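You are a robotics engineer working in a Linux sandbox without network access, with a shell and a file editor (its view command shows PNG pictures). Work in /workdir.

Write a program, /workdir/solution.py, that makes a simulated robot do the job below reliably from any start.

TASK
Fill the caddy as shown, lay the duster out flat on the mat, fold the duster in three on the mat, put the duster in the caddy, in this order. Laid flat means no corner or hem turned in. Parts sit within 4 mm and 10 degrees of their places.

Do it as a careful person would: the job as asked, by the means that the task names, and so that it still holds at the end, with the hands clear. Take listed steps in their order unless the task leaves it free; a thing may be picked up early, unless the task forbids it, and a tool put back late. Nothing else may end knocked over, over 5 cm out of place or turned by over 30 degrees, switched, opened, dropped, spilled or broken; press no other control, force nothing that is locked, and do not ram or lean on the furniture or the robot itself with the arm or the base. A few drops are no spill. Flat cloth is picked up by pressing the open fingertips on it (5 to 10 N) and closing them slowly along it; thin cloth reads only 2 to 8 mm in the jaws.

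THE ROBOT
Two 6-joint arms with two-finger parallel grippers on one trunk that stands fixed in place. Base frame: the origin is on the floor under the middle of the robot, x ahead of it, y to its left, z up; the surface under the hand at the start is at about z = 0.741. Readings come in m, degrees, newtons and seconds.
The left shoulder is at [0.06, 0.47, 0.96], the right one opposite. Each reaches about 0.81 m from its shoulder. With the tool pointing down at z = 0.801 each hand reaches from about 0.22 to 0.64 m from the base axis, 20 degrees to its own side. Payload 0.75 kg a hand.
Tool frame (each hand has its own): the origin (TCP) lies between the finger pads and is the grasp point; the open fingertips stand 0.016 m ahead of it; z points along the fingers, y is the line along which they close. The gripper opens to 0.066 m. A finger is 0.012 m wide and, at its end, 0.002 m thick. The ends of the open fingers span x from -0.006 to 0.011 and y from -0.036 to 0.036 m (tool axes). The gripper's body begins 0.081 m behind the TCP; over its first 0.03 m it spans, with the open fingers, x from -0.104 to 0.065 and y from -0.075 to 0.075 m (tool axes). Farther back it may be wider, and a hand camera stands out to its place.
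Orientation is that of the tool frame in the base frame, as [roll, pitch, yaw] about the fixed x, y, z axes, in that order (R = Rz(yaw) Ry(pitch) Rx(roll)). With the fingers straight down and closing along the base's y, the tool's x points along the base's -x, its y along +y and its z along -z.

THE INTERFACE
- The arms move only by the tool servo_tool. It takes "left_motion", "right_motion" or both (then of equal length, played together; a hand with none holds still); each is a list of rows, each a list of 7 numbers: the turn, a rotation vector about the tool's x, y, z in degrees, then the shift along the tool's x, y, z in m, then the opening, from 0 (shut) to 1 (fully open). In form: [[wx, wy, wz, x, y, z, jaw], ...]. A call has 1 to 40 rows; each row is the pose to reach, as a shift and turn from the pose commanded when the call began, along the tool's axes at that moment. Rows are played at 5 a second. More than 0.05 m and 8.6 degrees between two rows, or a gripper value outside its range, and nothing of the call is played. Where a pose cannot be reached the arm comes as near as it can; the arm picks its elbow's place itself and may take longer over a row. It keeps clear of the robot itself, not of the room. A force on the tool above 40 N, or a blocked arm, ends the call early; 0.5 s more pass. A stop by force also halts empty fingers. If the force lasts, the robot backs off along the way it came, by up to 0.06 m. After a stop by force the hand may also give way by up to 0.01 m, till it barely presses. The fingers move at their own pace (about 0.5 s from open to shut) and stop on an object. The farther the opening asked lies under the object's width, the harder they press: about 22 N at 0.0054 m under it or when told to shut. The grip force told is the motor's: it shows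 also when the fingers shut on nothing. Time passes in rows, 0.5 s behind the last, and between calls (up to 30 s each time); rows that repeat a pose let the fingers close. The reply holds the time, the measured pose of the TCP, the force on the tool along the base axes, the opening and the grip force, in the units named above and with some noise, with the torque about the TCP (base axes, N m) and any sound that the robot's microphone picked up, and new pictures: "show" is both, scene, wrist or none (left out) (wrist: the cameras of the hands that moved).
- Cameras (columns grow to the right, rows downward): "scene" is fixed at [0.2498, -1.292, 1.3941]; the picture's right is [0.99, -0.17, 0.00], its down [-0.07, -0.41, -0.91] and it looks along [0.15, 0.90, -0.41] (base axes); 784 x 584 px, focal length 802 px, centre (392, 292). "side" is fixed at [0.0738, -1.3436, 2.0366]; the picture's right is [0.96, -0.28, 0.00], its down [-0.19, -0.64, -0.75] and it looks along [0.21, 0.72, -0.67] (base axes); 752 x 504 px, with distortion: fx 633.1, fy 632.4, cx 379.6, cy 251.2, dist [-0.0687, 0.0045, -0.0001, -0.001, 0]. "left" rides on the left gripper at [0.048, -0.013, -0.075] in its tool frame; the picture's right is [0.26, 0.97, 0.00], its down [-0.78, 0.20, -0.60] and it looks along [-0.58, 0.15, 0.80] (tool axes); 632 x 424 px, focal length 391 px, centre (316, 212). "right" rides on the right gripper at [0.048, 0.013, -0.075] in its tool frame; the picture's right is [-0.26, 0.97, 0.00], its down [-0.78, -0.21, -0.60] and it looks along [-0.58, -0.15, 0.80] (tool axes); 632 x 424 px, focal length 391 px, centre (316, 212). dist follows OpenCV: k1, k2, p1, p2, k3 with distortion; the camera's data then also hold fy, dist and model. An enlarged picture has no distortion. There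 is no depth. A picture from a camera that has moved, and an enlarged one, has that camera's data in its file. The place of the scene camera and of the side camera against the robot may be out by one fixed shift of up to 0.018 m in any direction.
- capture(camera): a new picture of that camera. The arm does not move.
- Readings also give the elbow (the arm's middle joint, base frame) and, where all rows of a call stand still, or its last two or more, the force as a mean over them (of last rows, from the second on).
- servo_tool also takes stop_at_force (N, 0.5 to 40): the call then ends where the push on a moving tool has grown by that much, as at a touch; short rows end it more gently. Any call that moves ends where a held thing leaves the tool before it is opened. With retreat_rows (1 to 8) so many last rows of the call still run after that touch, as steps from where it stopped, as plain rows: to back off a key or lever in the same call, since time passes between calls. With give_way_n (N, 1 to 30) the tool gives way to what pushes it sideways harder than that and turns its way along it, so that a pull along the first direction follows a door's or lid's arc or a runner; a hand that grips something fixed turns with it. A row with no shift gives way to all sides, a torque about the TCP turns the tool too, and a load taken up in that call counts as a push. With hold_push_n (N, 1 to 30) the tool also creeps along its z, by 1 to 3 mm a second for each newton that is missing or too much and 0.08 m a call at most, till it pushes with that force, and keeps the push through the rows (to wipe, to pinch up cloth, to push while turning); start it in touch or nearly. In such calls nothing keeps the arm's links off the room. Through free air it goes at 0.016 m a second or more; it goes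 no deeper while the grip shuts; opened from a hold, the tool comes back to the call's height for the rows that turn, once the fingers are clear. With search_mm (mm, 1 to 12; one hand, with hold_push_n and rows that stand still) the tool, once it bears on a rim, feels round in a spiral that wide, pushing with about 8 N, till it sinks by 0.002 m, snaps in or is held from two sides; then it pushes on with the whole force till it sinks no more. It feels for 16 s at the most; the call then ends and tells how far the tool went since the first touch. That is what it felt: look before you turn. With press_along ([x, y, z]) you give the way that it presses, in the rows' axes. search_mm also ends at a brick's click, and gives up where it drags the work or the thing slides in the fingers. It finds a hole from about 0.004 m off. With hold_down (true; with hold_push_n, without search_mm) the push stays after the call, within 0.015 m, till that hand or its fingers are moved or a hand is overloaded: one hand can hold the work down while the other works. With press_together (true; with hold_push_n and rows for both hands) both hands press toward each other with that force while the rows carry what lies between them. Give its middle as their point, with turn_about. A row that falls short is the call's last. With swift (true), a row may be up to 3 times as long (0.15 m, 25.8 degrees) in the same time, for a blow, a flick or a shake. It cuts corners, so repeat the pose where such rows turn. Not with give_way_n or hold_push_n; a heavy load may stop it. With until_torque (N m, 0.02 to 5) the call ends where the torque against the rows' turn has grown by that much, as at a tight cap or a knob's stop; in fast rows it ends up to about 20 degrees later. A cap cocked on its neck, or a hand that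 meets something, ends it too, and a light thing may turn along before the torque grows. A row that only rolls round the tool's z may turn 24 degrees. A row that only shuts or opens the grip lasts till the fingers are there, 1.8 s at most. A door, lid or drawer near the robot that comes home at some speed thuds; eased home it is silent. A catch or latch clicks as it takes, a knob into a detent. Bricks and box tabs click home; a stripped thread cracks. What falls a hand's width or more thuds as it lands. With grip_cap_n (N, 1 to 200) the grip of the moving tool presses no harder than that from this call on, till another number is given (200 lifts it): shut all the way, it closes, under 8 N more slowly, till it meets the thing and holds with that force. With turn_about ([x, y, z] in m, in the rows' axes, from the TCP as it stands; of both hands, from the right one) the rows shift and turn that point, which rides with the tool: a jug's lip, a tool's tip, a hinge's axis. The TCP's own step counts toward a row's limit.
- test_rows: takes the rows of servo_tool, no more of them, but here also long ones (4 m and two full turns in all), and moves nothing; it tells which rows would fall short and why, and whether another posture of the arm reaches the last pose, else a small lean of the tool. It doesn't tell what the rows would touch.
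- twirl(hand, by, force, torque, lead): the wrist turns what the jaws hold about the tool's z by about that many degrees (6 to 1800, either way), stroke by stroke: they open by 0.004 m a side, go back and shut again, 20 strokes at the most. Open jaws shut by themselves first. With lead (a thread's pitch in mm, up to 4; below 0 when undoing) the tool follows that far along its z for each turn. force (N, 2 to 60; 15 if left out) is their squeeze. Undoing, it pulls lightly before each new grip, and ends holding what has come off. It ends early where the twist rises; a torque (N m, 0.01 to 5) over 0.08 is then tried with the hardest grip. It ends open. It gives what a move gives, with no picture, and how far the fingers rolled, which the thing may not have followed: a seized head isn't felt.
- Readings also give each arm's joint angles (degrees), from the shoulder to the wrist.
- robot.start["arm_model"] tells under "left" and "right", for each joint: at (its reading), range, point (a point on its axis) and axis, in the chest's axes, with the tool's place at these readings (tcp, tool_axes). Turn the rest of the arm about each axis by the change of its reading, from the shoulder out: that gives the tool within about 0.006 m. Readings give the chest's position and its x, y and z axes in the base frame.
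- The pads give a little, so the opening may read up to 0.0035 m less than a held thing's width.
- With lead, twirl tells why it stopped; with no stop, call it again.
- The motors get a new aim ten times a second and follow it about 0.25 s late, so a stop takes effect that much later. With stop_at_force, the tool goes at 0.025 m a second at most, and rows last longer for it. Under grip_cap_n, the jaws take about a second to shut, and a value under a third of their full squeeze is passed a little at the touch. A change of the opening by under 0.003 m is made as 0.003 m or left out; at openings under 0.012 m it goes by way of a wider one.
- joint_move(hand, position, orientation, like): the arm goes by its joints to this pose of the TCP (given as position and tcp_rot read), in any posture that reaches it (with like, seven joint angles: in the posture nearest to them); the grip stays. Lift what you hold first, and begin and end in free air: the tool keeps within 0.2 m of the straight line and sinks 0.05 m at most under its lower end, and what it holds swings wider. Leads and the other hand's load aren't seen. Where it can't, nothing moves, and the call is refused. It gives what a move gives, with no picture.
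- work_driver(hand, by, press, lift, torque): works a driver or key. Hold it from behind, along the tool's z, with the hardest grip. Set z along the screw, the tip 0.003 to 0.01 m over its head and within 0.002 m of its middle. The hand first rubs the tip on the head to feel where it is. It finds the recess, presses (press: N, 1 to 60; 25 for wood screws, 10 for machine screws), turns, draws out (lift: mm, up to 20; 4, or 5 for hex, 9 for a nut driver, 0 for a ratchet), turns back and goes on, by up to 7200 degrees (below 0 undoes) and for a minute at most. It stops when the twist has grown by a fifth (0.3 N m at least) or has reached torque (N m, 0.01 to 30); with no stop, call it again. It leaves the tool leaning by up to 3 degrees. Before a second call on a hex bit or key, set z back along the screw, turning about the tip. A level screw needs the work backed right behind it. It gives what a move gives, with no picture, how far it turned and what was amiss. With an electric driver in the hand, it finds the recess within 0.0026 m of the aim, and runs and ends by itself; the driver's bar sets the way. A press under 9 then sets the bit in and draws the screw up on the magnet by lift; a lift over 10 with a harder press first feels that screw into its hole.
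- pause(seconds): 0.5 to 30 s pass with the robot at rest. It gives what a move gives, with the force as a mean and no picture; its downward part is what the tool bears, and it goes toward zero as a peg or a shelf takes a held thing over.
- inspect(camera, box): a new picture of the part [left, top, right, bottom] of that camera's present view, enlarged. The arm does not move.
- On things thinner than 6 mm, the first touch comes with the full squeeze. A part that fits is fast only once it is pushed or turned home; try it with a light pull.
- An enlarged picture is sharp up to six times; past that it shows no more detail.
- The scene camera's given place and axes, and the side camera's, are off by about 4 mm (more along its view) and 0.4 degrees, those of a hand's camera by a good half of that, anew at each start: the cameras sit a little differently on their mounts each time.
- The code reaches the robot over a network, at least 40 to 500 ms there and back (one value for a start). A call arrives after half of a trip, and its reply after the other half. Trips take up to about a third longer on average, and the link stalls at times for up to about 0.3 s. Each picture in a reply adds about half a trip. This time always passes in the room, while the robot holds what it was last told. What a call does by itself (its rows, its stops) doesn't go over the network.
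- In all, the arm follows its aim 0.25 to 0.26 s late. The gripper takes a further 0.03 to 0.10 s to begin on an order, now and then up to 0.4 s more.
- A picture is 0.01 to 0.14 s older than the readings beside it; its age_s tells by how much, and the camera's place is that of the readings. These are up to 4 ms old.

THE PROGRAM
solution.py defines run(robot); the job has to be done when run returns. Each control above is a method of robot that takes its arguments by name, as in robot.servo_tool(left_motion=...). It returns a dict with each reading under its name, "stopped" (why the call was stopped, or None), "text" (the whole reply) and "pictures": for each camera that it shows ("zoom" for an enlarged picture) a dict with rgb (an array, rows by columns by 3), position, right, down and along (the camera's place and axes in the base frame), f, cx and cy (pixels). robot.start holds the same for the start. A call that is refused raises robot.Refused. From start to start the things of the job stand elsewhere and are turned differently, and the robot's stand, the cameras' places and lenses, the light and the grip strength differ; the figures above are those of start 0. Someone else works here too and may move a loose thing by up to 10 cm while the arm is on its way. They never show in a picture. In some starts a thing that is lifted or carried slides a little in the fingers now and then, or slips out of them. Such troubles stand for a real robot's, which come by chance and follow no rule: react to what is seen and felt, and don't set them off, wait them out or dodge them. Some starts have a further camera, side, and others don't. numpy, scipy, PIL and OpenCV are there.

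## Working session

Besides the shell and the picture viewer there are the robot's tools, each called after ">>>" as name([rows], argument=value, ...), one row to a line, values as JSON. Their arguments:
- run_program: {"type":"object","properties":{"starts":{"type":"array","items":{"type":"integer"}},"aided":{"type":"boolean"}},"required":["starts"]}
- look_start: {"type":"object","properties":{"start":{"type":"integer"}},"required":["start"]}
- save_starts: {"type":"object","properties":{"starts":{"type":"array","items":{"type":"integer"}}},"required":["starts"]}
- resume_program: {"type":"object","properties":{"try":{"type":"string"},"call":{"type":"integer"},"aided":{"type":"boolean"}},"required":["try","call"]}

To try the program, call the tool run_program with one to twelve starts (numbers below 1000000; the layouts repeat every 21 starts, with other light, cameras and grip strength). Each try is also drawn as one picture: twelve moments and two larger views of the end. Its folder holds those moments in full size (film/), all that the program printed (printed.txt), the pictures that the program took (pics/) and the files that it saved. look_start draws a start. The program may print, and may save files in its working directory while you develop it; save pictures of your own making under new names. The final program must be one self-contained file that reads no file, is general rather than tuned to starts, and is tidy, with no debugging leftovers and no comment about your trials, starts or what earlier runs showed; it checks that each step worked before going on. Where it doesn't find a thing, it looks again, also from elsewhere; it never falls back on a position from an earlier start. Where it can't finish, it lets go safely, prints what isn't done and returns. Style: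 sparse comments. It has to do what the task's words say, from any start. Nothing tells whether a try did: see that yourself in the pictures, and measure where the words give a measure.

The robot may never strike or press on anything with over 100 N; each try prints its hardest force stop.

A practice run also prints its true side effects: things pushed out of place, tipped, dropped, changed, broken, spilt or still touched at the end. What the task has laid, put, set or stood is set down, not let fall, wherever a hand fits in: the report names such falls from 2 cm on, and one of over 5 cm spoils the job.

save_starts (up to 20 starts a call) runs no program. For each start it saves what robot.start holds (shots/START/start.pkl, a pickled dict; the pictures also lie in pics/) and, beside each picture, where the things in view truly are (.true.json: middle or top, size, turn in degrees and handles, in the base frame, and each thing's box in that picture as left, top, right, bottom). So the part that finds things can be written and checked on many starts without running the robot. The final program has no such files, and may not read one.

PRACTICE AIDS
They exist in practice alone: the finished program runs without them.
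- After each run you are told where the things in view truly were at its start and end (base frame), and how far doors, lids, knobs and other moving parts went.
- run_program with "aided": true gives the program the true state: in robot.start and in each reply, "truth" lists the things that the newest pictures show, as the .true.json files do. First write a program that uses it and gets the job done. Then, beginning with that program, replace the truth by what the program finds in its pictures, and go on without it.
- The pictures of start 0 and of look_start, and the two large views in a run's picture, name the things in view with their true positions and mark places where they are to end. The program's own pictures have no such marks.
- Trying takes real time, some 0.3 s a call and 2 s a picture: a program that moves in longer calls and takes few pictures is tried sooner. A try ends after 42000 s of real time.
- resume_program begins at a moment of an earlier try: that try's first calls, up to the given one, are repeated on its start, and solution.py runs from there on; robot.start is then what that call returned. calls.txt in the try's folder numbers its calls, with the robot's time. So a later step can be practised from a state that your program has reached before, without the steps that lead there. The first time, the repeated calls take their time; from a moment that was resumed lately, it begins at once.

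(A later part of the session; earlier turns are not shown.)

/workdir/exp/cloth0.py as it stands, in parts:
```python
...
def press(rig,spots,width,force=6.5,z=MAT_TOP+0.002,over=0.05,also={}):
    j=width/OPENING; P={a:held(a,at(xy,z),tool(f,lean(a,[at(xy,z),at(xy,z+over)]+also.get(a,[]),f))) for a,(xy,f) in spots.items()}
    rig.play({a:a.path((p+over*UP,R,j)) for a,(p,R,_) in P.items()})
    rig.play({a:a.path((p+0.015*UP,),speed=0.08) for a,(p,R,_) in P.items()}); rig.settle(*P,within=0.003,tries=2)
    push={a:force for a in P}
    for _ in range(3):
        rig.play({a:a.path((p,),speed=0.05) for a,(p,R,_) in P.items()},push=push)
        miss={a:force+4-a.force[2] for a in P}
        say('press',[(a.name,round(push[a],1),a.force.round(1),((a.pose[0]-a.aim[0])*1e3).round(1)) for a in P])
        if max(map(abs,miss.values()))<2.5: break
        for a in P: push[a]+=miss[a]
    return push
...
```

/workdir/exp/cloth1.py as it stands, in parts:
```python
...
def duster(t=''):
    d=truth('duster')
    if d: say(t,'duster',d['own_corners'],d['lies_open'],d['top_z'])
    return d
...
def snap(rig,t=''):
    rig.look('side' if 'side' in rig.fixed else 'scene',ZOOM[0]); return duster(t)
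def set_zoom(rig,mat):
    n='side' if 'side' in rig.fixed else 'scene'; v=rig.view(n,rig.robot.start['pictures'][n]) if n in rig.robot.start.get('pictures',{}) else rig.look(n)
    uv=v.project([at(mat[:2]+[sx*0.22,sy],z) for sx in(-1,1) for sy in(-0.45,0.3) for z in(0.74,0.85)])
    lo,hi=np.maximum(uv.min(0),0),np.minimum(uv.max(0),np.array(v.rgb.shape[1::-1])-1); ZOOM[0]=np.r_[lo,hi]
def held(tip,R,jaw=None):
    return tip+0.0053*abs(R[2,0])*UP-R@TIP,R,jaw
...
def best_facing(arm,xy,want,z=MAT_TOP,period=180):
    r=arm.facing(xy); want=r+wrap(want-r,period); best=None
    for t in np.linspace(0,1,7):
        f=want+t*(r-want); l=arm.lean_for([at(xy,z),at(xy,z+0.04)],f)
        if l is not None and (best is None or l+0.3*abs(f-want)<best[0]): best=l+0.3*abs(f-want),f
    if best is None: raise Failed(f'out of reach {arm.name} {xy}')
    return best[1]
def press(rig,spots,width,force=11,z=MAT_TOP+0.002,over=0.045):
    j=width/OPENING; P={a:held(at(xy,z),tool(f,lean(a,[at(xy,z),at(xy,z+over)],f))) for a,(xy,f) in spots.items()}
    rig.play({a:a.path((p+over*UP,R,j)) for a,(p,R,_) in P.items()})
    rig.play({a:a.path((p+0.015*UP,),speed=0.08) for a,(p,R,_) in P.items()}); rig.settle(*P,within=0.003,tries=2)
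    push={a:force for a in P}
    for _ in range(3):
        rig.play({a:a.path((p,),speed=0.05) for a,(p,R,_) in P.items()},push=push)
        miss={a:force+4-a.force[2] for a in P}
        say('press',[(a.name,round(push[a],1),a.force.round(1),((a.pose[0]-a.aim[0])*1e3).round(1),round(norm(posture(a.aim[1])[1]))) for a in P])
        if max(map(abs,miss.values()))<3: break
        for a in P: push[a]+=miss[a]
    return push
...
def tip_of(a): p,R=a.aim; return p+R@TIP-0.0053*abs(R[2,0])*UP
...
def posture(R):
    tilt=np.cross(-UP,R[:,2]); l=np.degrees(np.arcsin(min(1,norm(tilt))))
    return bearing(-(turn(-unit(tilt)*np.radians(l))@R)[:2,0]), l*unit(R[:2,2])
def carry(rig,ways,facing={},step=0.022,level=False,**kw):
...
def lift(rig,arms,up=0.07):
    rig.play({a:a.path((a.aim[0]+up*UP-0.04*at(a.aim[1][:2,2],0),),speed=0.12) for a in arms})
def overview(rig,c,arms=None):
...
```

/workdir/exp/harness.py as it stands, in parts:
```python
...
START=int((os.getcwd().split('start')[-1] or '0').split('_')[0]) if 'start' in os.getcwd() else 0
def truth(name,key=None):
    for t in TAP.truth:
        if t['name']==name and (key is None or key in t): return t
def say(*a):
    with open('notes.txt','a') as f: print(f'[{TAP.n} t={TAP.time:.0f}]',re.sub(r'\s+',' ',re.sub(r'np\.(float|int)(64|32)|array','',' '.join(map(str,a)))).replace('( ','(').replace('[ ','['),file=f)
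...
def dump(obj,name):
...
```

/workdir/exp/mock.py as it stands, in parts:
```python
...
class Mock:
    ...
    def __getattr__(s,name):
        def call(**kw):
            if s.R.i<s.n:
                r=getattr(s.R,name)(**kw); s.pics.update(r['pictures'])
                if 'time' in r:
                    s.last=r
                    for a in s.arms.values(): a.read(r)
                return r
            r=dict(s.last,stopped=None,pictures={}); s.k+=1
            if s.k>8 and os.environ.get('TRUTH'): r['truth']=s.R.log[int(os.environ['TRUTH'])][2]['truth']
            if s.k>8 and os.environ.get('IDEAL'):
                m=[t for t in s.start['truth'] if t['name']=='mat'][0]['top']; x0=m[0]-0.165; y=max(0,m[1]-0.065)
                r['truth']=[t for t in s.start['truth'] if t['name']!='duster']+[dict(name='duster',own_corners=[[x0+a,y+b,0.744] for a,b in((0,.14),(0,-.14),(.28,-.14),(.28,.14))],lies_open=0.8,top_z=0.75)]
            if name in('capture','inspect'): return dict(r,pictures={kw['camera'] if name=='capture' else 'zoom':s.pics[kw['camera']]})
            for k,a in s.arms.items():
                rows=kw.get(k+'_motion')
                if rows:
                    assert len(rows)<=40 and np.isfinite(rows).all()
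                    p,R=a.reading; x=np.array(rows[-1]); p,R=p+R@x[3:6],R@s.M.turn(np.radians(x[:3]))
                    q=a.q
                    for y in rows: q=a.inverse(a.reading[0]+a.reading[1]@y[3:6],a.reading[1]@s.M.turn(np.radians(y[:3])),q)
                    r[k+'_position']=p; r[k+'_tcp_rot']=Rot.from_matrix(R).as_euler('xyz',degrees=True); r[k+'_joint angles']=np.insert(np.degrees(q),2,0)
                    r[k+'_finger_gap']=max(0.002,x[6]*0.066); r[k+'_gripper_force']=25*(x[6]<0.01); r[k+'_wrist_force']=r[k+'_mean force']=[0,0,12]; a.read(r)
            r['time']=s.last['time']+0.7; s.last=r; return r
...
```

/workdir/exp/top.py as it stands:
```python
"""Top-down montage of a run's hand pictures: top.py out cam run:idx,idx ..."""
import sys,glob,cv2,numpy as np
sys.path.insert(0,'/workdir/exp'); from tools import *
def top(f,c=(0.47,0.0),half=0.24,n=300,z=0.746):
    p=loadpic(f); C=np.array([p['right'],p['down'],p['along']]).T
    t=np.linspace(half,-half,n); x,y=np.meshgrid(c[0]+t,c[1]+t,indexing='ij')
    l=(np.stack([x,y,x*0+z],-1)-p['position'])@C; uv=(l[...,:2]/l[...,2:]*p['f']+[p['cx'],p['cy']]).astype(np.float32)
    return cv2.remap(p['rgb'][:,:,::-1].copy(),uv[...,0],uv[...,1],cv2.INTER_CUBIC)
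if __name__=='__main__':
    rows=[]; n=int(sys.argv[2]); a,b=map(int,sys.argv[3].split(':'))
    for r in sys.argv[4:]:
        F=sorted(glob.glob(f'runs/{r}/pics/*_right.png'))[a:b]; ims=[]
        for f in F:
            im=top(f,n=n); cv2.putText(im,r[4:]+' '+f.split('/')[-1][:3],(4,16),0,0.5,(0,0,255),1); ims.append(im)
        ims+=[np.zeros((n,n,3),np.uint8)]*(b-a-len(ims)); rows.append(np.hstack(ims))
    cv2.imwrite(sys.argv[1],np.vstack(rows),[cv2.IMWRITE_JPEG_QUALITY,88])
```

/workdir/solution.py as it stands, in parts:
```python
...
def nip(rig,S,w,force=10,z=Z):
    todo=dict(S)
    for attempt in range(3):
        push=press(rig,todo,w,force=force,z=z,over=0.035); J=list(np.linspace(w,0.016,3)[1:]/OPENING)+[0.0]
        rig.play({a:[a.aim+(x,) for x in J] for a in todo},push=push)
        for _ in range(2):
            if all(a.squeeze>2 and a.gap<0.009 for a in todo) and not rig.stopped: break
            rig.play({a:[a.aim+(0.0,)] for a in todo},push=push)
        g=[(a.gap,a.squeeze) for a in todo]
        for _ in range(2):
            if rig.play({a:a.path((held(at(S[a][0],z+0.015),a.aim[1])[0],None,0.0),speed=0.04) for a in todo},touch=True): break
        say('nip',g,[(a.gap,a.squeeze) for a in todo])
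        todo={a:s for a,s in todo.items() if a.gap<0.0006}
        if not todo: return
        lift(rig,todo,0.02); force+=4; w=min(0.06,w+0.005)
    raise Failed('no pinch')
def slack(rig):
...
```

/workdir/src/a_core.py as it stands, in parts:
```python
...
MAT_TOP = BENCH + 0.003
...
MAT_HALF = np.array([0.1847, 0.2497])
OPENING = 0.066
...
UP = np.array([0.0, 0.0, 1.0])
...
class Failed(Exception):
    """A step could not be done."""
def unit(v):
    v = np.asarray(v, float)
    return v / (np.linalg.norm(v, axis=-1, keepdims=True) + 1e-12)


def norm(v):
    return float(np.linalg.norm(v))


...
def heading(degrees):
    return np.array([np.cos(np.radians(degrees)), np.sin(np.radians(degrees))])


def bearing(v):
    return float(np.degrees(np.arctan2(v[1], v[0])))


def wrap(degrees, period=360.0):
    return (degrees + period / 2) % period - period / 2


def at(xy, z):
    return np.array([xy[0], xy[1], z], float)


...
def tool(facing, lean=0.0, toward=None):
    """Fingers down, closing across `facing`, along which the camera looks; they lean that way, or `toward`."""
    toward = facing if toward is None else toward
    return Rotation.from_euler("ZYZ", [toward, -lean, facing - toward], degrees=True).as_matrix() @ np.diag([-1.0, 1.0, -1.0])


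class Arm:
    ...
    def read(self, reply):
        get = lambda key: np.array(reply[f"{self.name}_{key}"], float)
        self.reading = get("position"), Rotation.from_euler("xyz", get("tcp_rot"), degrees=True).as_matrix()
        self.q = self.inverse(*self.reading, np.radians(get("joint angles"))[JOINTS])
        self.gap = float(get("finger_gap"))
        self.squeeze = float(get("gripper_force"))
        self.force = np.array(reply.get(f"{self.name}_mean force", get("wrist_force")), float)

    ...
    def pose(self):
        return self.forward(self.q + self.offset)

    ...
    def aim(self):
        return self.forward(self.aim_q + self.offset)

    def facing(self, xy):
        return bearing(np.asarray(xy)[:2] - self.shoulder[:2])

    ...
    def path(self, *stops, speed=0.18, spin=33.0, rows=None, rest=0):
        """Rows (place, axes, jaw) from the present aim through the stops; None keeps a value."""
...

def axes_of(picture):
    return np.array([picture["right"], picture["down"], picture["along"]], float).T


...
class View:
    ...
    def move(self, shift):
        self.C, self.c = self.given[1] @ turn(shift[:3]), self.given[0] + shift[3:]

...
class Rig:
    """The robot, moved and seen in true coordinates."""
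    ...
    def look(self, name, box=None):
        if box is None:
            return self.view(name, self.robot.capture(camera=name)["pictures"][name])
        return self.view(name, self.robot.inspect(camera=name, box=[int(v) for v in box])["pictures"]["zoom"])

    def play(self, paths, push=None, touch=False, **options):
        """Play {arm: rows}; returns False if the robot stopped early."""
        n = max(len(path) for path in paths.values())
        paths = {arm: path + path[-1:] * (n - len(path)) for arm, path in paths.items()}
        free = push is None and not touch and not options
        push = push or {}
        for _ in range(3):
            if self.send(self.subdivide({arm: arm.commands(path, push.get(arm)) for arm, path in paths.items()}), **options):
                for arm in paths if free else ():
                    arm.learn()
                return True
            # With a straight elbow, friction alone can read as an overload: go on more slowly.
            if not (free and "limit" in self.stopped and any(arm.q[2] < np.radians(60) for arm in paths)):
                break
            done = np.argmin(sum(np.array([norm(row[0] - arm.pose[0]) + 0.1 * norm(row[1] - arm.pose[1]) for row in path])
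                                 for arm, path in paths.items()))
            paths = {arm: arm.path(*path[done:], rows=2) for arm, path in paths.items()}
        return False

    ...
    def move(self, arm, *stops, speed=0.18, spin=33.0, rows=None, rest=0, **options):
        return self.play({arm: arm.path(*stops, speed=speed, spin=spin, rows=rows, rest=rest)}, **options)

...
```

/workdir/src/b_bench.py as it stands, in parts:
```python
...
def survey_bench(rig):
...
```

View /workdir/v/a.jpg

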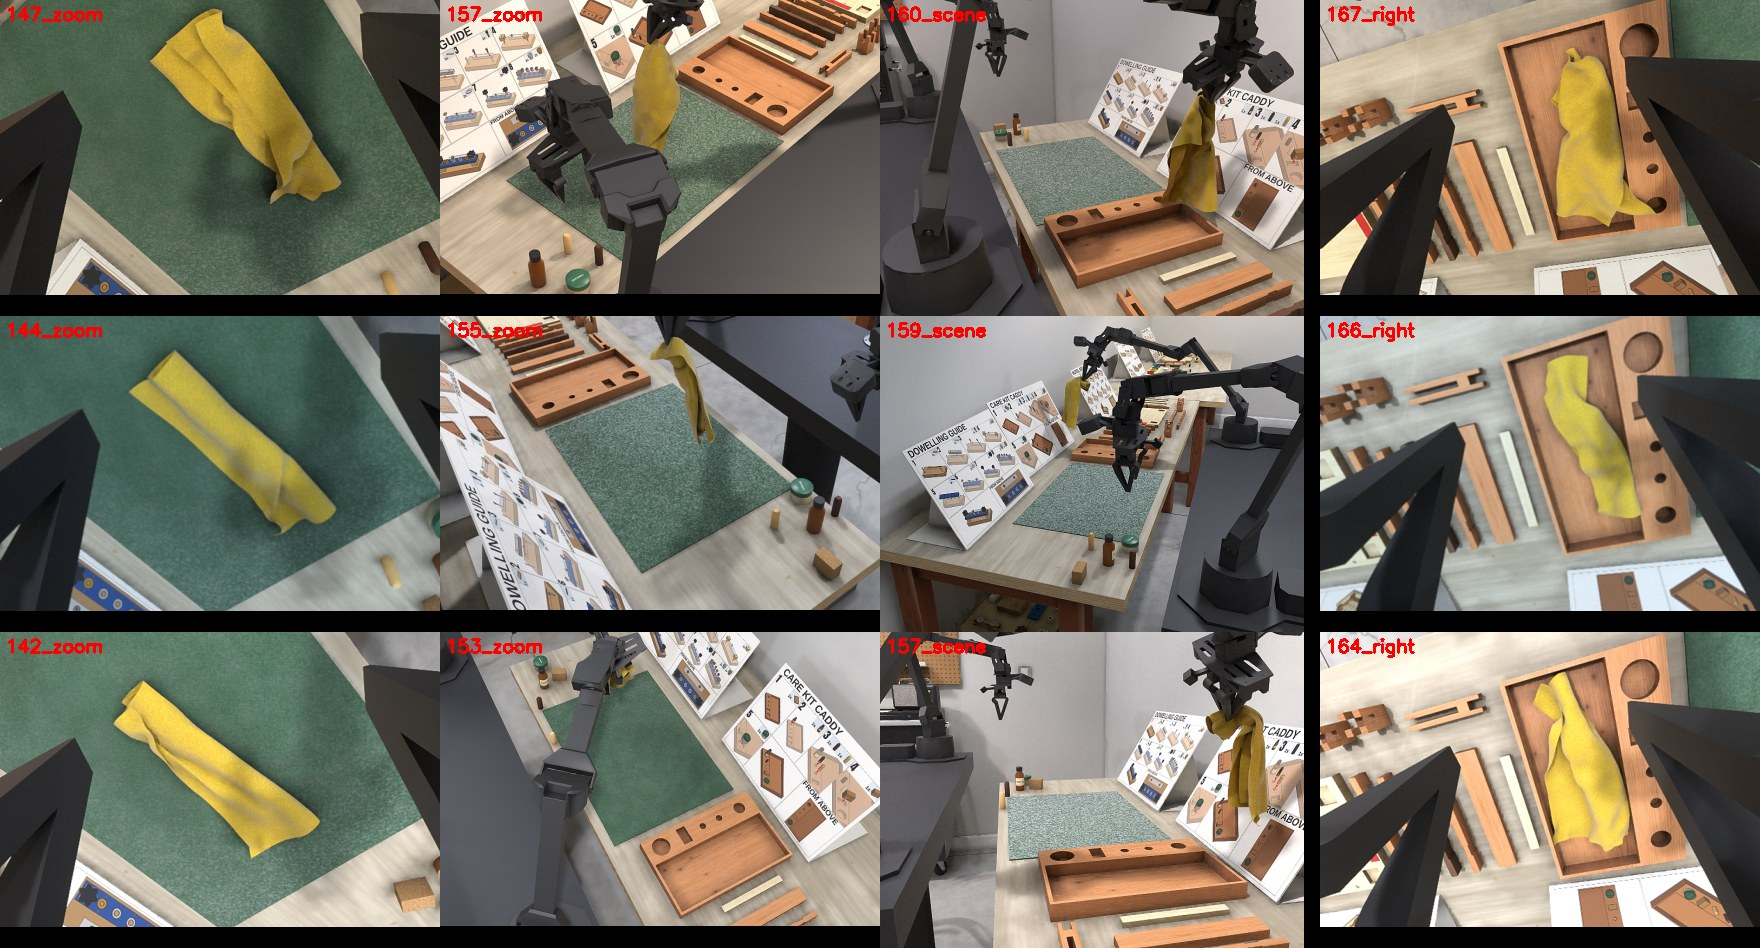

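```bash
cd /workdir && cat > exp/e10.py <<'E'
Z=MAT_TOP+0.002
def inw(P,k): return unit(unit(P[k-1]-P[k])+unit(P[(k+1)%4]-P[k]))
def nip(rig,S,w,force=10,z=Z,shift={}):
    todo=dict(S)
    for attempt in range(3):
        push=press(rig,todo,w,force=force,z=z,over=0.035); J=list(np.linspace(w,0.016,3)[1:]/OPENING)+[0.0,0.0]
        D={a:at(shift.get(a,[0,0]),0) for a in todo}
        rig.play({a:[(a.aim[0]+D[a]*(1-x*OPENING/w),a.aim[1],x) for x in J] for a in todo},push=push)
        for _ in range(2):
            if all(a.squeeze>2 and a.gap<0.009 for a in todo) and not rig.stopped: break
            rig.play({a:[a.aim+(0.0,)] for a in todo},push=push)
        g=[(a.gap,a.squeeze) for a in todo]
        for _ in range(2):
            if rig.play({a:a.path((held(at(tip_of(a),z+0.012),a.aim[1])[0],None,0.0),speed=0.03) for a in todo},touch=True): break
        say('nip',g,[(a.gap,a.squeeze) for a in todo])
        todo={a:(s[0]+0.5*np.array(shift.get(a,[0,0])),s[1]) for a,s in todo.items() if a.gap<0.0006}
        if not todo: return
        lift(rig,todo,0.02); force+=4; w=min(0.06,w+0.005)
    raise Failed('no pinch')
def put(rig,arms,w,out={},z=Z,push=5,up=0.05):
    P={a:held(at(tip_of(a),z),a.aim[1])[0] for a in arms}; F={a:push for a in arms}
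    rig.play({a:a.path((P[a],),speed=0.06) for a in arms},push=F)
    O={a:at(out.get(a,[0,0]),0) for a in arms}
    rig.play({a:a.path((P[a]+0.5*O[a],None,w/OPENING),rows=3)+[(P[a]+t*O[a],a.aim[1],w/OPENING) for t in(0.67,0.83,1.0)] for a in arms},push=F)
    lift(rig,arms,up)
def stroke(rig,ways,force=3,w=0.016):
    push=press(rig,{a:(v[0],best_facing(a,v[1] if norm(v[1]-a.shoulder[:2])>norm(v[0]-a.shoulder[:2]) else v[0],a.facing(v[0]))) for a,v in ways.items()},w,force,over=0.03,also={a:[at(v[1],Z)] for a,v in ways.items()})
    rig.play({a:a.path(held(at(v[1],Z),a.aim[1]),rows=4) for a,v in ways.items()},push=push)
    say('slid',[(a.force.round(0),((a.pose[0]-a.aim[0])*1e3).round(0)) for a in ways])
    rig.play({a:a.path((a.aim[0]+0.012*UP,),speed=0.03) for a in ways},touch=True); lift(rig,list(ways),0.03)
def main(robot):
    S,SH,YAW,OUT={1:(1,1,90,0.03),2:(2,1,0,0.03),6:(3,0,45,0.03),22:(2,0,90,0.03),15:(1,0,-45,0.03),23:(3,1,90,0.015),
                  19:(1,1,90,0.03),40:(2,1,0,0.03),61:(3,0,45,0.015),82:(1,0,0,0.015)}[START]
    rig=Rig(robot); sv=survey_bench(rig); L,Rr=rig.arms; m=sv.mat; set_zoom(rig,m)
    shift=m[:2]-np.array(truth('mat')['top'][:2]); tray=truth('caddy','top') or [t for t in robot.start['truth'] if t['name']=='caddy' and 'top' in t][0]
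    now=lambda t:np.array(duster(t)['own_corners'])[:,:2]+shift
    def corners(t):
        overview(rig,mid,[Rr]); return now(t)
    x0=m[0]-MAT_HALF[0]+0.02; yc=max(0,m[1]-0.065); mid=np.array([x0+0.14,yc])
    T=mid+0.14*np.array([[-1,1],[-1,-1],[1,-1],[1,1]]); w=0.036; A=0.027
    def scoop(K,z=Z):
        G={a:C[k]+(A-w/2)*inw(C,k) for a,k in K.items()}
        nip(rig,{a:(G[a],best_facing(a,G[a],bearing(inw(C,k))+90)) for a,k in K.items()},w,z=z,shift={a:SH*0.4*w*inw(C,k) for a,k in K.items()})
    snap(rig); C=now('start')
    rig.move(Rr,([0.3,-0.35,1.0],tool(0)))
    scoop({L:1},Z-0.002)
    goal=np.array([x0+0.09,yc-0.08]); flat=truth('duster')['lies_open']>0.9
    carry(rig,{L:[at(tip_of(L)+[0.03*flat,-0.08,0],Z+0.012),at(goal,Z+0.012)]},{L:-55},step=0.03,level=True)
    put(rig,[L],0.025,{L:0.025*heading(-125)})
    C=corners('dragged')
    def lay(hang):
        scoop({L:0,Rr:1}); e=A*0.707; y={a:yc+a.side*(0.14-e-0.002) for a in rig.arms}; xa,xb=x0+0.35,x0+e+0.005
        F={a:a.side*45 for a in rig.arms}; F={a:posture(a.aim[1])[0]+wrap(F[a]-posture(a.aim[1])[0],180) for a in F}
        if hang:
            c=(tip_of(L)+tip_of(Rr))/2
            carry(rig,{a:[at([0.6*c[0]+0.4*xa,y[a]],0.93),at([xa,y[a]],Z+0.29)] for a in rig.arms},F,step=0.03); snap(rig,'hung')
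            carry(rig,{a:[at([xa-0.04,y[a]],Z+0.245),at([xb+0.08,y[a]],Z+0.03),at([xb,y[a]],Z+0.012)] for a in rig.arms},step=0.025,level=True)
        else: carry(rig,{a:[at([xb,y[a]],Z+0.012)] for a in rig.arms},F,step=0.015,level=True)
        duster('down'); put(rig,rig.arms,0.025,{a:-0.025*inw(T,k) for a,k in((L,0),(Rr,1))})
    lay(truth('duster')['lies_open']<0.85); C=corners('laid')
    def rub(i,j,along):
        global_C=now('rub'); W={}
        for a,k,o in((L,i,j),(Rr,j,i)):
            p=global_C[k]+0.035*inw(global_C,k); W[a]=p,p+(0.025*unit(global_C[k]-global_C[o]) if along else -0.03*inw(global_C,k))
        try: stroke(rig,W)
        except Failed as e: say('FAILED',e)
    for i,j,al in {1:[(3,2,0),(0,1,0)],2:[(3,0,1),(1,2,1),(3,2,1),(0,1,1)],3:[(0,2,0),(3,1,0)]}[S]: rub(i,j,al)
    C=corners('smoothed'); dump((rig,sv),'flat')
    n=unit(C[0]+C[1]-C[2]-C[3]); side=norm(C[0]+C[1]-C[2]-C[3])/2; e=np.array([n[1],-n[0]]); e*=np.sign(e[1])
    for far in(True,False):
        K={L:3,Rr:2} if far else {L:0,Rr:1}; v=n if far else -n
        scoop(K); ins=A*0.707; Lp=side/3-0.003-ins; sg=1 if far else -1
        G={a:C[k]+ins*v-a.side*e*(ins+0.001) for a,k in K.items()}; F={a:posture(a.aim[1])[0]-a.side*sg*YAW for a in K}
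        try: carry(rig,{k:[at(g+v*u*Lp,Z+h) for u,h in((0.3,0.45*Lp),(1.0,0.85*Lp),(1.6,0.45*Lp),(1.95,0.018))] for k,g in G.items()},F,step=0.012,level=True)
        except Failed as x:
            say('FAILED',x); carry(rig,{k:[at(g+v*u*Lp,Z+h) for u,h in((0.3,0.45*Lp),(1.0,0.85*Lp),(1.6,0.45*Lp),(1.95,0.018))] for k,g in G.items()},step=0.012,level=True)
        put(rig,rig.arms,0.022,{a:OUT*unit(v+a.side*e) for a in K},z=Z+(0.004 if far else 0.007),push=0); C2=corners('folded')
        if far: C[:2]=C2[:2]
    rig.look('right',[190,70,440,330]); dump((rig,sv),'folded')
E
python3 - <<'E'
s=open('/workdir/exp/cloth1.py').read()
s=s.replace("z=MAT_TOP+0.002,over=0.045):","z=MAT_TOP+0.002,over=0.045,also={}):").replace("[at(xy,z),at(xy,z+over)],f))) for a","[at(xy,z),at(xy,z+over)]+also.get(a,[]),f))) for a")
open('/workdir/exp/cloth1.py','w').write(s)
E
cat src/a_core.py src/b_bench.py exp/harness.py exp/cloth1.py exp/e10.py > solution.py; for s in 1 2 6 15; do IDEAL=1 python3 exp/mock.py runs/010_start1 19 $s | cut -c1-400; grep FAILED /tmp/mock/x_start$s/notes.txt; done;  for s in 40 19; do IDEAL=1 python3 exp/mock.py runs/011_start40 19 $s| cut -c1-400; grep FAILED /tmp/mock/x_start$s/notes.txt; done
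```

```text
[90 t=63] checkpoint folded
[90 t=63] end

[110 t=77] checkpoint folded
[110 t=77] end

[92 t=64] checkpoint folded
[92 t=64] end

[92 t=64] checkpoint folded
[92 t=64] end

[114 t=81] checkpoint folded
[114 t=81] end

[93 t=66] checkpoint folded
[93 t=66] end
```

```bash
cd /workdir && python3 - <<'E'
s=open('src/a_core.py').read()
s=s.replace('''        push = push or {}
        for _ in range(3):''','''        push = push or {}
        rooms = [room(*poses) for poses in zip(*(paths.get(arm, [arm.aim] * n) for arm in self.arms))]
        if min(rooms) < min(0, room(self.left.aim, self.right.aim) - 0.005):
            raise Failed("the hands would meet")
        for _ in range(3):''')
s=s.replace('''def axes_of(picture):''','''def room(one, other):
    """The space left between two hands at these poses."""
    balls = np.array([[0.0, 0.0, -0.01], [-0.02, 0.0, -0.11], [0.0, 0.0, -0.19]])
    radii = np.array([0.03, 0.082, 0.06])
    a, b = (pose[0] + balls @ pose[1].T for pose in (one, other))
    return float((np.linalg.norm(a[:, None] - b, axis=-1) - radii[:, None] - radii).min())


def axes_of(picture):''')
open('src/a_core.py','w').write(s)
E
cat src/a_core.py src/b_bench.py exp/harness.py exp/cloth1.py exp/e10.py > solution.py; for s in 1 2 6 15; do IDEAL=1 python3 exp/mock.py runs/010_start1 19 $s | cut -c1-400|head -1; grep FAILED /tmp/mock/x_start$s/notes.txt; done
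```

```text
[90 t=63] checkpoint folded
[100 t=70] checkpoint folded
[55 t=41] FAILED the hands would meet
[92 t=64] checkpoint folded
[92 t=64] checkpoint folded
```

>>> run_program(starts=[1,2,6,22,15,23,19,40,61,82], aided=true)

```text
start 1: the program ran to its end; ended at 128 s after 94 calls; force stops 0; side effects: none; picture: runs/014_start1/film.png
truly, at the start (base frame, m): caddy middle [0.428, -0.366, 0.755], turned -91.0 degrees; beeswax tin middle [0.372, 0.317, 0.757], turned -152.0 degrees; cork rubbing block middle [0.358, 0.399, 0.758], turned 89.0 degrees; pale filler stick middle [0.317, 0.439, 0.765], turned 110.0 degrees; dark filler stick middle [0.273, 0.319, 0.765], turned -7.0 degrees; small oil bottle middle [0.281, 0.382, 0.781], turned -141.0 degrees; duster middle [0.534, 0.378, 0.752], its own corners [[0.413, 0.481, 0.741], [0.462, 0.261, 0.746], [0.633, 0.311, 0.742], [0.626, 0.48, 0.742]], 51% lying open; mat top [0.44, 0.015, 0.743], turned -90.0 degrees; caddy top [0.428, -0.398, 0.746], turned -91.0 degrees; leaflet middle [0.769, 0.22, 0.873], turned -90.0 degrees
truly, at the end (base frame, m): caddy middle [0.428, -0.366, 0.755], turned -91.0 degrees; beeswax tin middle [0.372, 0.317, 0.757], turned -152.0 degrees; cork rubbing block middle [0.358, 0.399, 0.758], turned 89.0 degrees; pale filler stick middle [0.317, 0.439, 0.765], turned 110.0 degrees; dark filler stick middle [0.273, 0.319, 0.765], turned -7.0 degrees; small oil bottle middle [0.281, 0.382, 0.781], turned -141.0 degrees; duster middle [0.418, -0.006, 0.75], its own corners [[0.466, 0.124, 0.75], [0.475, -0.126, 0.748], [0.423, -0.134, 0.752], [0.414, 0.091, 0.745]], 29% lying open; mat top [0.44, 0.015, 0.743], turned -90.0 degrees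; caddy top [0.428, -0.398, 0.746], turned -91.0 degrees

start 2: the program ran to its end; ended at 150 s after 100 calls; force stops 0; side effects: none; picture: runs/014_start2/film.png
truly, at the start (base frame, m): caddy middle [0.431, -0.354, 0.755], turned -91.0 degrees; beeswax tin middle [0.295, 0.369, 0.757], turned -100.0 degrees; cork rubbing block middle [0.305, 0.453, 0.758], turned -177.0 degrees; pale filler stick middle [0.378, 0.318, 0.765], turned 72.0 degrees; dark filler stick middle [0.311, 0.298, 0.765], turned 113.0 degrees; small oil bottle middle [0.364, 0.408, 0.781], turned 61.0 degrees; duster middle [0.534, 0.378, 0.752], its own corners [[0.413, 0.481, 0.741], [0.462, 0.26, 0.746], [0.633, 0.311, 0.742], [0.626, 0.48, 0.742]], 51% lying open; mat top [0.44, 0.015, 0.743], turned -90.0 degrees; caddy top [0.431, -0.386, 0.746], turned -91.0 degrees; leaflet middle [0.769, 0.22, 0.873], turned -90.0 degrees
truly, at the end (base frame, m): caddy middle [0.431, -0.354, 0.755], turned -91.0 degrees; beeswax tin middle [0.295, 0.369, 0.757], turned -100.0 degrees; cork rubbing block middle [0.305, 0.453, 0.758], turned -177.0 degrees; pale filler stick middle [0.378, 0.318, 0.765], turned 72.0 degrees; dark filler stick middle [0.311, 0.298, 0.765], turned 113.0 degrees; small oil bottle middle [0.364, 0.408, 0.781], turned 61.0 degrees; duster middle [0.423, -0.016, 0.75], its own corners [[0.421, 0.114, 0.764], [0.444, -0.142, 0.771], [0.41, -0.146, 0.77], [0.409, 0.109, 0.747]], 29% lying open; mat top [0.44, 0.015, 0.743], turned -90.0 degrees; caddy top [0.431, -0.386, 0.746], turned -91.0 degrees

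start 6: the program ran to its end; ended at 138 s after 92 calls; force stops 0; side effects: none; picture: runs/014_start6/film.png
truly, at the start (base frame, m): caddy middle [0.456, -0.354, 0.755], turned -86.0 degrees; beeswax tin middle [0.359, 0.306, 0.757], turned 98.0 degrees; cork rubbing block middle [0.376, 0.382, 0.758], turned -84.0 degrees; pale filler stick middle [0.285, 0.343, 0.765], turned -25.0 degrees; dark filler stick middle [0.299, 0.466, 0.765], turned -80.0 degrees; small oil bottle middle [0.31, 0.399, 0.781], turned 162.0 degrees; duster middle [0.534, 0.378, 0.752], its own corners [[0.413, 0.481, 0.741], [0.462, 0.26, 0.746], [0.633, 0.311, 0.742], [0.626, 0.48, 0.742]], 51% lying open; mat top [0.44, 0.015, 0.743], turned -90.0 degrees; caddy top [0.459, -0.386, 0.746], turned -86.0 degrees
truly, at the end (base frame, m): caddy middle [0.456, -0.354, 0.755], turned -86.0 degrees; beeswax tin middle [0.359, 0.306, 0.757], turned 98.0 degrees; cork rubbing block middle [0.376, 0.382, 0.758], turned -84.0 degrees; pale filler stick middle [0.285, 0.343, 0.765], turned -25.0 degrees; dark filler stick middle [0.299, 0.466, 0.765], turned -80.0 degrees; small oil bottle middle [0.31, 0.399, 0.781], turned 162.0 degrees; duster middle [0.434, -0.022, 0.747], its own corners [[0.463, 0.112, 0.75], [0.469, -0.152, 0.748], [0.405, -0.148, 0.757], [0.404, 0.114, 0.753]], 37% lying open; mat top [0.44, 0.015, 0.743], turned -90.0 degrees; caddy top [0.459, -0.386, 0.746], turned -86.0 degrees

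start 22: the program ran to its end; ended at 138 s after 86 calls; force stops 0; side effects: care cloth is still touched; picture: runs/014_start22/film.png
truly, at the start (base frame, m): caddy middle [0.428, -0.366, 0.755], turned -91.0 degrees; beeswax tin middle [0.372, 0.317, 0.757], turned -152.0 degrees; cork rubbing block middle [0.358, 0.399, 0.758], turned 89.0 degrees; pale filler stick middle [0.318, 0.439, 0.765], turned 110.0 degrees; dark filler stick middle [0.273, 0.319, 0.765], turned -7.0 degrees; small oil bottle middle [0.281, 0.382, 0.781], turned -141.0 degrees; duster middle [0.534, 0.378, 0.752], its own corners [[0.413, 0.481, 0.741], [0.462, 0.26, 0.746], [0.633, 0.311, 0.742], [0.626, 0.48, 0.742]], 51% lying open; mat top [0.44, 0.015, 0.743], turned -90.0 degrees; caddy top [0.428, -0.398, 0.746], turned -91.0 degrees
truly, at the end (base frame, m): caddy middle [0.428, -0.366, 0.755], turned -91.0 degrees; beeswax tin middle [0.372, 0.317, 0.757], turned -152.0 degrees; cork rubbing block middle [0.358, 0.399, 0.758], turned 89.0 degrees; pale filler stick middle [0.318, 0.439, 0.765], turned 110.0 degrees; dark filler stick middle [0.273, 0.319, 0.765], turned -7.0 degrees; small oil bottle middle [0.281, 0.382, 0.781], turned -141.0 degrees; duster middle [0.454, -0.007, 0.745], its own corners [[0.327, 0.144, 0.747], [0.305, -0.123, 0.753], [0.552, -0.149, 0.772], [0.597, 0.113, 0.745]], 97% lying open; mat top [0.44, 0.015, 0.743], turned -90.0 degrees; caddy top [0.428, -0.398, 0.746], turned -91.0 degrees; leaflet middle [0.769, 0.22, 0.873], turned -90.0 degrees; leaflet middle [0.732, -0.305, 0.873], turned -93.0 degrees; model slat middle [0.498, -0.5, 0.745], turned 0.0 degrees; crest rail middle [0.498, -0.556, 0.747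], turned 0.0 degrees
crash

start 15: the program ran to its end; ended at 151 s after 104 calls; force stops 0; side effects: care cloth is still touched; picture: runs/014_start15/film.png
truly, at the start (base frame, m): caddy middle [0.523, -0.412, 0.755], turned -88.0 degrees; beeswax tin middle [0.315, 0.243, 0.757], turned 66.0 degrees; cork rubbing block middle [0.401, 0.4, 0.758], turned 92.0 degrees; pale filler stick middle [0.412, 0.272, 0.765], turned 22.0 degrees; dark filler stick middle [0.291, 0.318, 0.765], turned -12.0 degrees; small oil bottle middle [0.352, 0.32, 0.781], turned -61.0 degrees; duster middle [0.584, 0.328, 0.752], its own corners [[0.463, 0.431, 0.741], [0.512, 0.21, 0.746], [0.683, 0.261, 0.742], [0.676, 0.43, 0.742]], 51% lying open; mat top [0.49, -0.035, 0.743], turned -90.0 degrees; caddy top [0.524, -0.444, 0.746], turned -88.0 degrees
truly, at the end (base frame, m): caddy middle [0.523, -0.412, 0.755], turned -88.0 degrees; beeswax tin middle [0.315, 0.243, 0.757], turned 66.0 degrees; cork rubbing block middle [0.401, 0.4, 0.758], turned 92.0 degrees; pale filler stick middle [0.412, 0.272, 0.765], turned 22.0 degrees; dark filler stick middle [0.291, 0.318, 0.765], turned -12.0 degrees; small oil bottle middle [0.352, 0.32, 0.781], turned -61.0 degrees; duster middle [0.484, -0.006, 0.745], its own corners [[0.327, 0.121, 0.744], [0.359, -0.152, 0.753], [0.615, -0.107, 0.77], [0.601, 0.145, 0.744]], 98% lying open; mat top [0.49, -0.035, 0.743], turned -90.0 degrees; caddy top [0.524, -0.444, 0.746], turned -88.0 degrees; leaflet middle [0.819, 0.17, 0.873], turned -90.0 degrees; leaflet middle [0.853, -0.311, 0.873], turned -93.0 degrees; model slat middle [0.548, -0.55, 0.745], turned 0.0 degrees
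crash

start 23: the program ran to its end; ended at 150 s after 94 calls; force stops 0; side effects: none; picture: runs/014_start23/film.png
truly, at the start (base frame, m): caddy middle [0.431, -0.354, 0.755], turned -91.0 degrees; beeswax tin middle [0.295, 0.369, 0.757], turned -100.0 degrees; cork rubbing block middle [0.305, 0.453, 0.758], turned -177.0 degrees; pale filler stick middle [0.378, 0.318, 0.765], turned 72.0 degrees; dark filler stick middle [0.311, 0.298, 0.765], turned 113.0 degrees; small oil bottle middle [0.364, 0.408, 0.781], turned 61.0 degrees; duster middle [0.534, 0.378, 0.752], its own corners [[0.413, 0.481, 0.741], [0.462, 0.26, 0.746], [0.633, 0.311, 0.742], [0.626, 0.48, 0.742]], 51% lying open; mat top [0.44, 0.015, 0.743], turned -90.0 degrees; caddy top [0.431, -0.386, 0.746], turned -91.0 degrees
truly, at the end (base frame, m): caddy middle [0.431, -0.354, 0.755], turned -91.0 degrees; beeswax tin middle [0.295, 0.369, 0.757], turned -100.0 degrees; cork rubbing block middle [0.305, 0.453, 0.758], turned -177.0 degrees; pale filler stick middle [0.378, 0.318, 0.765], turned 72.0 degrees; dark filler stick middle [0.311, 0.298, 0.765], turned 113.0 degrees; small oil bottle middle [0.364, 0.408, 0.781], turned 61.0 degrees; duster middle [0.41, -0.013, 0.749], its own corners [[0.46, 0.116, 0.751], [0.454, -0.134, 0.755], [0.413, -0.134, 0.746], [0.391, 0.105, 0.759]], 31% lying open; mat top [0.44, 0.015, 0.743], turned -90.0 degrees; caddy top [0.431, -0.386, 0.746], turned -91.0 degrees

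start 19: the program ran to its end; ended at 141 s after 101 calls; force stops 0; side effects: none; picture: runs/014_start19/film.png
truly, at the start (base frame, m): caddy middle [0.525, -0.418, 0.755], turned -90.0 degrees; beeswax tin middle [0.372, 0.385, 0.757], turned 88.0 degrees; cork rubbing block middle [0.409, 0.317, 0.758], turned 162.0 degrees; pale filler stick middle [0.292, 0.088, 0.765], turned -67.0 degrees; dark filler stick middle [0.307, 0.228, 0.765], turned 31.0 degrees; small oil bottle middle [0.351, 0.305, 0.781], turned 4.0 degrees; duster middle [0.579, 0.309, 0.741], its own corners [[0.44, 0.455, 0.74], [0.43, 0.176, 0.744], [0.714, 0.167, 0.741], [0.718, 0.447, 0.741]], 100% lying open; mat top [0.49, -0.035, 0.743], turned -90.0 degrees; caddy top [0.525, -0.45, 0.746], turned -90.0 degrees
truly, at the end (base frame, m): caddy middle [0.525, -0.418, 0.755], turned -90.0 degrees; beeswax tin middle [0.372, 0.385, 0.757], turned 88.0 degrees; cork rubbing block middle [0.394, 0.296, 0.758], turned 107.0 degrees; pale filler stick middle [0.292, 0.088, 0.765], turned -67.0 degrees; dark filler stick middle [0.307, 0.228, 0.765], turned 31.0 degrees; small oil bottle middle [0.351, 0.305, 0.781], turned 4.0 degrees; duster middle [0.479, 0.009, 0.752], its own corners [[0.523, 0.151, 0.744], [0.561, -0.107, 0.744], [0.496, -0.115, 0.749], [0.444, 0.121, 0.746]], 32% lying open; mat top [0.49, -0.035, 0.743], turned -90.0 degrees; caddy top [0.525, -0.45, 0.746], turned -90.0 degrees

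start 40: the program ran to its end; ended at 130 s after 94 calls; force stops 0; side effects: care cloth is still touched; picture: runs/014_start40/film.png
truly, at the start (base frame, m): caddy middle [0.525, -0.418, 0.755], turned -90.0 degrees; beeswax tin middle [0.372, 0.385, 0.757], turned 88.0 degrees; cork rubbing block middle [0.409, 0.317, 0.758], turned 162.0 degrees; pale filler stick middle [0.292, 0.088, 0.765], turned -67.0 degrees; dark filler stick middle [0.307, 0.228, 0.765], turned 31.0 degrees; small oil bottle middle [0.351, 0.305, 0.781], turned 4.0 degrees; duster middle [0.579, 0.309, 0.741], its own corners [[0.44, 0.455, 0.74], [0.43, 0.176, 0.744], [0.713, 0.167, 0.741], [0.718, 0.447, 0.741]], 100% lying open; mat top [0.49, -0.035, 0.743], turned -90.0 degrees; caddy top [0.525, -0.45, 0.746], turned -90.0 degrees
truly, at the end (base frame, m): caddy middle [0.525, -0.418, 0.755], turned -90.0 degrees; beeswax tin middle [0.372, 0.385, 0.757], turned 88.0 degrees; cork rubbing block middle [0.393, 0.296, 0.758], turned 106.0 degrees; pale filler stick middle [0.292, 0.088, 0.765], turned -67.0 degrees; dark filler stick middle [0.307, 0.228, 0.765], turned 31.0 degrees; small oil bottle middle [0.351, 0.305, 0.781], turned 4.0 degrees; duster middle [0.435, -0.037, 0.746], its own corners [[0.382, 0.092, 0.758], [0.361, -0.144, 0.769], [0.457, -0.158, 0.749], [0.452, 0.102, 0.744]], 49% lying open; mat top [0.49, -0.035, 0.743], turned -90.0 degrees; caddy top [0.525, -0.45, 0.746], turned -90.0 degrees; leaflet middle [0.819, 0.17, 0.873], turned -90.0 degrees
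crash

start 61: the program ran to its end; ended at 162 s after 87 calls; force stops 0; side effects: care cloth is still touched; picture: runs/014_start61/film.png
truly, at the start (base frame, m): caddy middle [0.525, -0.418, 0.755], turned -90.0 degrees; beeswax tin middle [0.372, 0.385, 0.757], turned 88.0 degrees; cork rubbing block middle [0.409, 0.317, 0.758], turned 162.0 degrees; pale filler stick middle [0.292, 0.088, 0.765], turned -67.0 degrees; dark filler stick middle [0.307, 0.228, 0.765], turned 31.0 degrees; small oil bottle middle [0.351, 0.305, 0.781], turned 4.0 degrees; duster middle [0.579, 0.309, 0.741], its own corners [[0.44, 0.455, 0.74], [0.43, 0.176, 0.744], [0.714, 0.167, 0.741], [0.718, 0.447, 0.741]], 100% lying open; mat top [0.49, -0.035, 0.743], turned -90.0 degrees; caddy top [0.525, -0.45, 0.746], turned -90.0 degrees
truly, at the end (base frame, m): caddy middle [0.525, -0.418, 0.755], turned -90.0 degrees; beeswax tin middle [0.372, 0.385, 0.757], turned 88.0 degrees; cork rubbing block middle [0.391, 0.294, 0.758], turned 105.0 degrees; pale filler stick middle [0.292, 0.088, 0.765], turned -67.0 degrees; dark filler stick middle [0.307, 0.228, 0.765], turned 31.0 degrees; small oil bottle middle [0.351, 0.305, 0.781], turned 4.0 degrees; duster middle [0.517, 0.026, 0.745], its own corners [[0.355, 0.132, 0.745], [0.406, -0.134, 0.756], [0.663, -0.074, 0.744], [0.6, 0.18, 0.771]], 97% lying open; mat top [0.49, -0.035, 0.743], turned -90.0 degrees; caddy top [0.525, -0.45, 0.746], turned -90.0 degrees; leaflet middle [0.819, 0.17, 0.873], turned -90.0 degrees; leaflet middle [0.825, -0.342, 0.873], turned -92.0 degrees; model slat middle [0.548, -0.55, 0.745], turned 0.0 degrees
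crash

start 82: the program ran to its end; ended at 204 s after 108 calls; force stops 0; side effects: none; picture: runs/014_start82/film.png
truly, at the start (base frame, m): caddy middle [0.525, -0.418, 0.755], turned -90.0 degrees; beeswax tin middle [0.372, 0.385, 0.757], turned 88.0 degrees; cork rubbing block middle [0.409, 0.317, 0.758], turned 162.0 degrees; pale filler stick middle [0.292, 0.088, 0.765], turned -67.0 degrees; dark filler stick middle [0.307, 0.228, 0.765], turned 31.0 degrees; small oil bottle middle [0.351, 0.305, 0.781], turned 4.0 degrees; duster middle [0.579, 0.309, 0.741], its own corners [[0.44, 0.455, 0.74], [0.43, 0.176, 0.744], [0.714, 0.167, 0.741], [0.718, 0.447, 0.741]], 100% lying open; mat top [0.49, -0.035, 0.743], turned -90.0 degrees; caddy top [0.525, -0.45, 0.746], turned -90.0 degrees
truly, at the end (base frame, m): caddy middle [0.525, -0.418, 0.755], turned -90.0 degrees; beeswax tin middle [0.372, 0.385, 0.757], turned 88.0 degrees; cork rubbing block middle [0.392, 0.296, 0.758], turned 104.0 degrees; pale filler stick middle [0.29, 0.088, 0.765], turned -65.0 degrees; dark filler stick middle [0.307, 0.228, 0.765], turned 31.0 degrees; small oil bottle middle [0.351, 0.305, 0.781], turned 4.0 degrees; duster middle [0.466, 0.016, 0.752], its own corners [[0.498, 0.141, 0.744], [0.56, -0.1, 0.744], [0.506, -0.089, 0.744], [0.423, 0.149, 0.76]], 31% lying open; mat top [0.49, -0.035, 0.743], turned -90.0 degrees; caddy top [0.525, -0.45, 0.746], turned -90.0 degrees
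```

```bash
cd /workdir; cat > exp/sum.sh <<'E'
r=$1; shift
for s in $@; do echo -n "== $s:"; grep -h -E "duster|CRASH|STOP|FAILED|nip.*\[\(0.0," runs/${r}_start$s/notes.txt | grep -v -E "\] (start|hung)? ?duster"| sed -e 's/ duster.*\]\]//' -e 's/^\[[0-9]* t=[0-9]*\]//' -e 's/CRASH.*line/CRASH/' -e 's/stopped in row [0-9]*//' -e 's/; the commanded.*//' -e 's/the held thing left the tool/slip/' -e 's/ 0\.\(7[0-9]*\)$/:\1/' -e 's/nip.*/MISS/'| tr -d '()[],' | cut -c1-140 | tr '\n' '|'; echo; done
E
bash exp/sum.sh 014 1 2 6 22 15 23 19 40 61 82; python3 exp/top.py v/a.jpg 250 7:12 014_start{1,2,6,22,15}; python3 exp/top.py v/b.jpg 250 7:12 014_start{23,19,40,61,82}; python3 -c "
import cv2,numpy as np
cv2.imwrite('v/a.jpg',np.hstack([cv2.imread('v/a.jpg')[:,250:],cv2.imread('v/b.jpg')[:,250:]]))"
```

```text
== 1: dragged 0.81:772| down 0.98:772| laid 1.0:754| rub 1.0:754| rub 1.0:754| smoothed 1.0:751| MISS| folded 0.57:774| folded 0.29:767|
== 2: dragged 0.78:772| down 1.0:773| laid 1.0:753| rub 1.0:753| rub 1.0:752| FAILED the hands would meet| rub 1.0:752| rub 1.0:751| smoothed 1.0:751| folded 0.66:768| MISS| folded 0.29:772|
== 6: dragged 0.78:768| down 0.98:777| laid 1.0:754| rub 1.0:754| rub 0.99:754| smoothed 0.94:751| STOPPED  right hand: slip| folded 0.62:764| folded 0.37:761|
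== 22: dragged 0.79:773| down 0.99:77| laid 1.0:753| rub 1.0:753| rub 0.98:753| FAILED the hands would meet| rub 0.98:753| rub 0.98:753| smoothed 0.99:753| MISS| MISS| MISS| CRASH 798 in MISS|
== 15: MISS| dragged 0.84:777| STOPPED  left hand: slip| MISS| STOPPED  left hand: slip| MISS| down 0.92:777| laid 0.96:765| rub 0.96:765| rub 1.0:753| smoothed 1.0:753| MISS| MISS| MISS| CRASH 798 in MISS|
== 23: dragged 0.8:772| down 0.99:774| laid 1.0:753| rub 1.0:753| rub 1.0:753| smoothed 0.96:751| folded 0.57:77| folded 0.31:763|
== 19: dragged 1.0:752| down 0.99:772| laid 1.0:758| rub 1.0:758| rub 1.0:752| smoothed 1.0:752| MISS| folded 0.55:761| MISS| FAILED out of reach right 0.5189 -0.1003 0.763 | folded 0.32:77|
== 40: dragged 1.0:753| down 1.0:77| laid 1.0:753| rub 1.0:753| rub 1.0:751| FAILED the hands would meet| rub 1.0:751| rub 1.0:751| smoothed 1.0:752| MISS| folded 0.52:762| FAILED out of reach left 0.5246 0.091 0.763 | CRASH 704 in lean if l is None: raise Failedf'out of reach {arm.name} {tips0}' ^^^^^^^^^^^^^^^^^^^^^^^^^^^^^^^^^^^^^^^^^^^^^^^^^^ <run_path|
== 61: dragged 1.0:757| down 0.98:774| laid 1.0:756| rub 1.0:756| rub 1.0:756| smoothed 0.96:756| MISS| MISS| CRASH 798 in MISS|
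== 82: dragged 1.0:758| down 0.96:783| laid 1.0:75| rub 1.0:75| rub 1.0:75| smoothed 1.0:75| MISS| folded 0.46:761| STOPPED  left hand: slip| MISS| folded 0.31:768|
```

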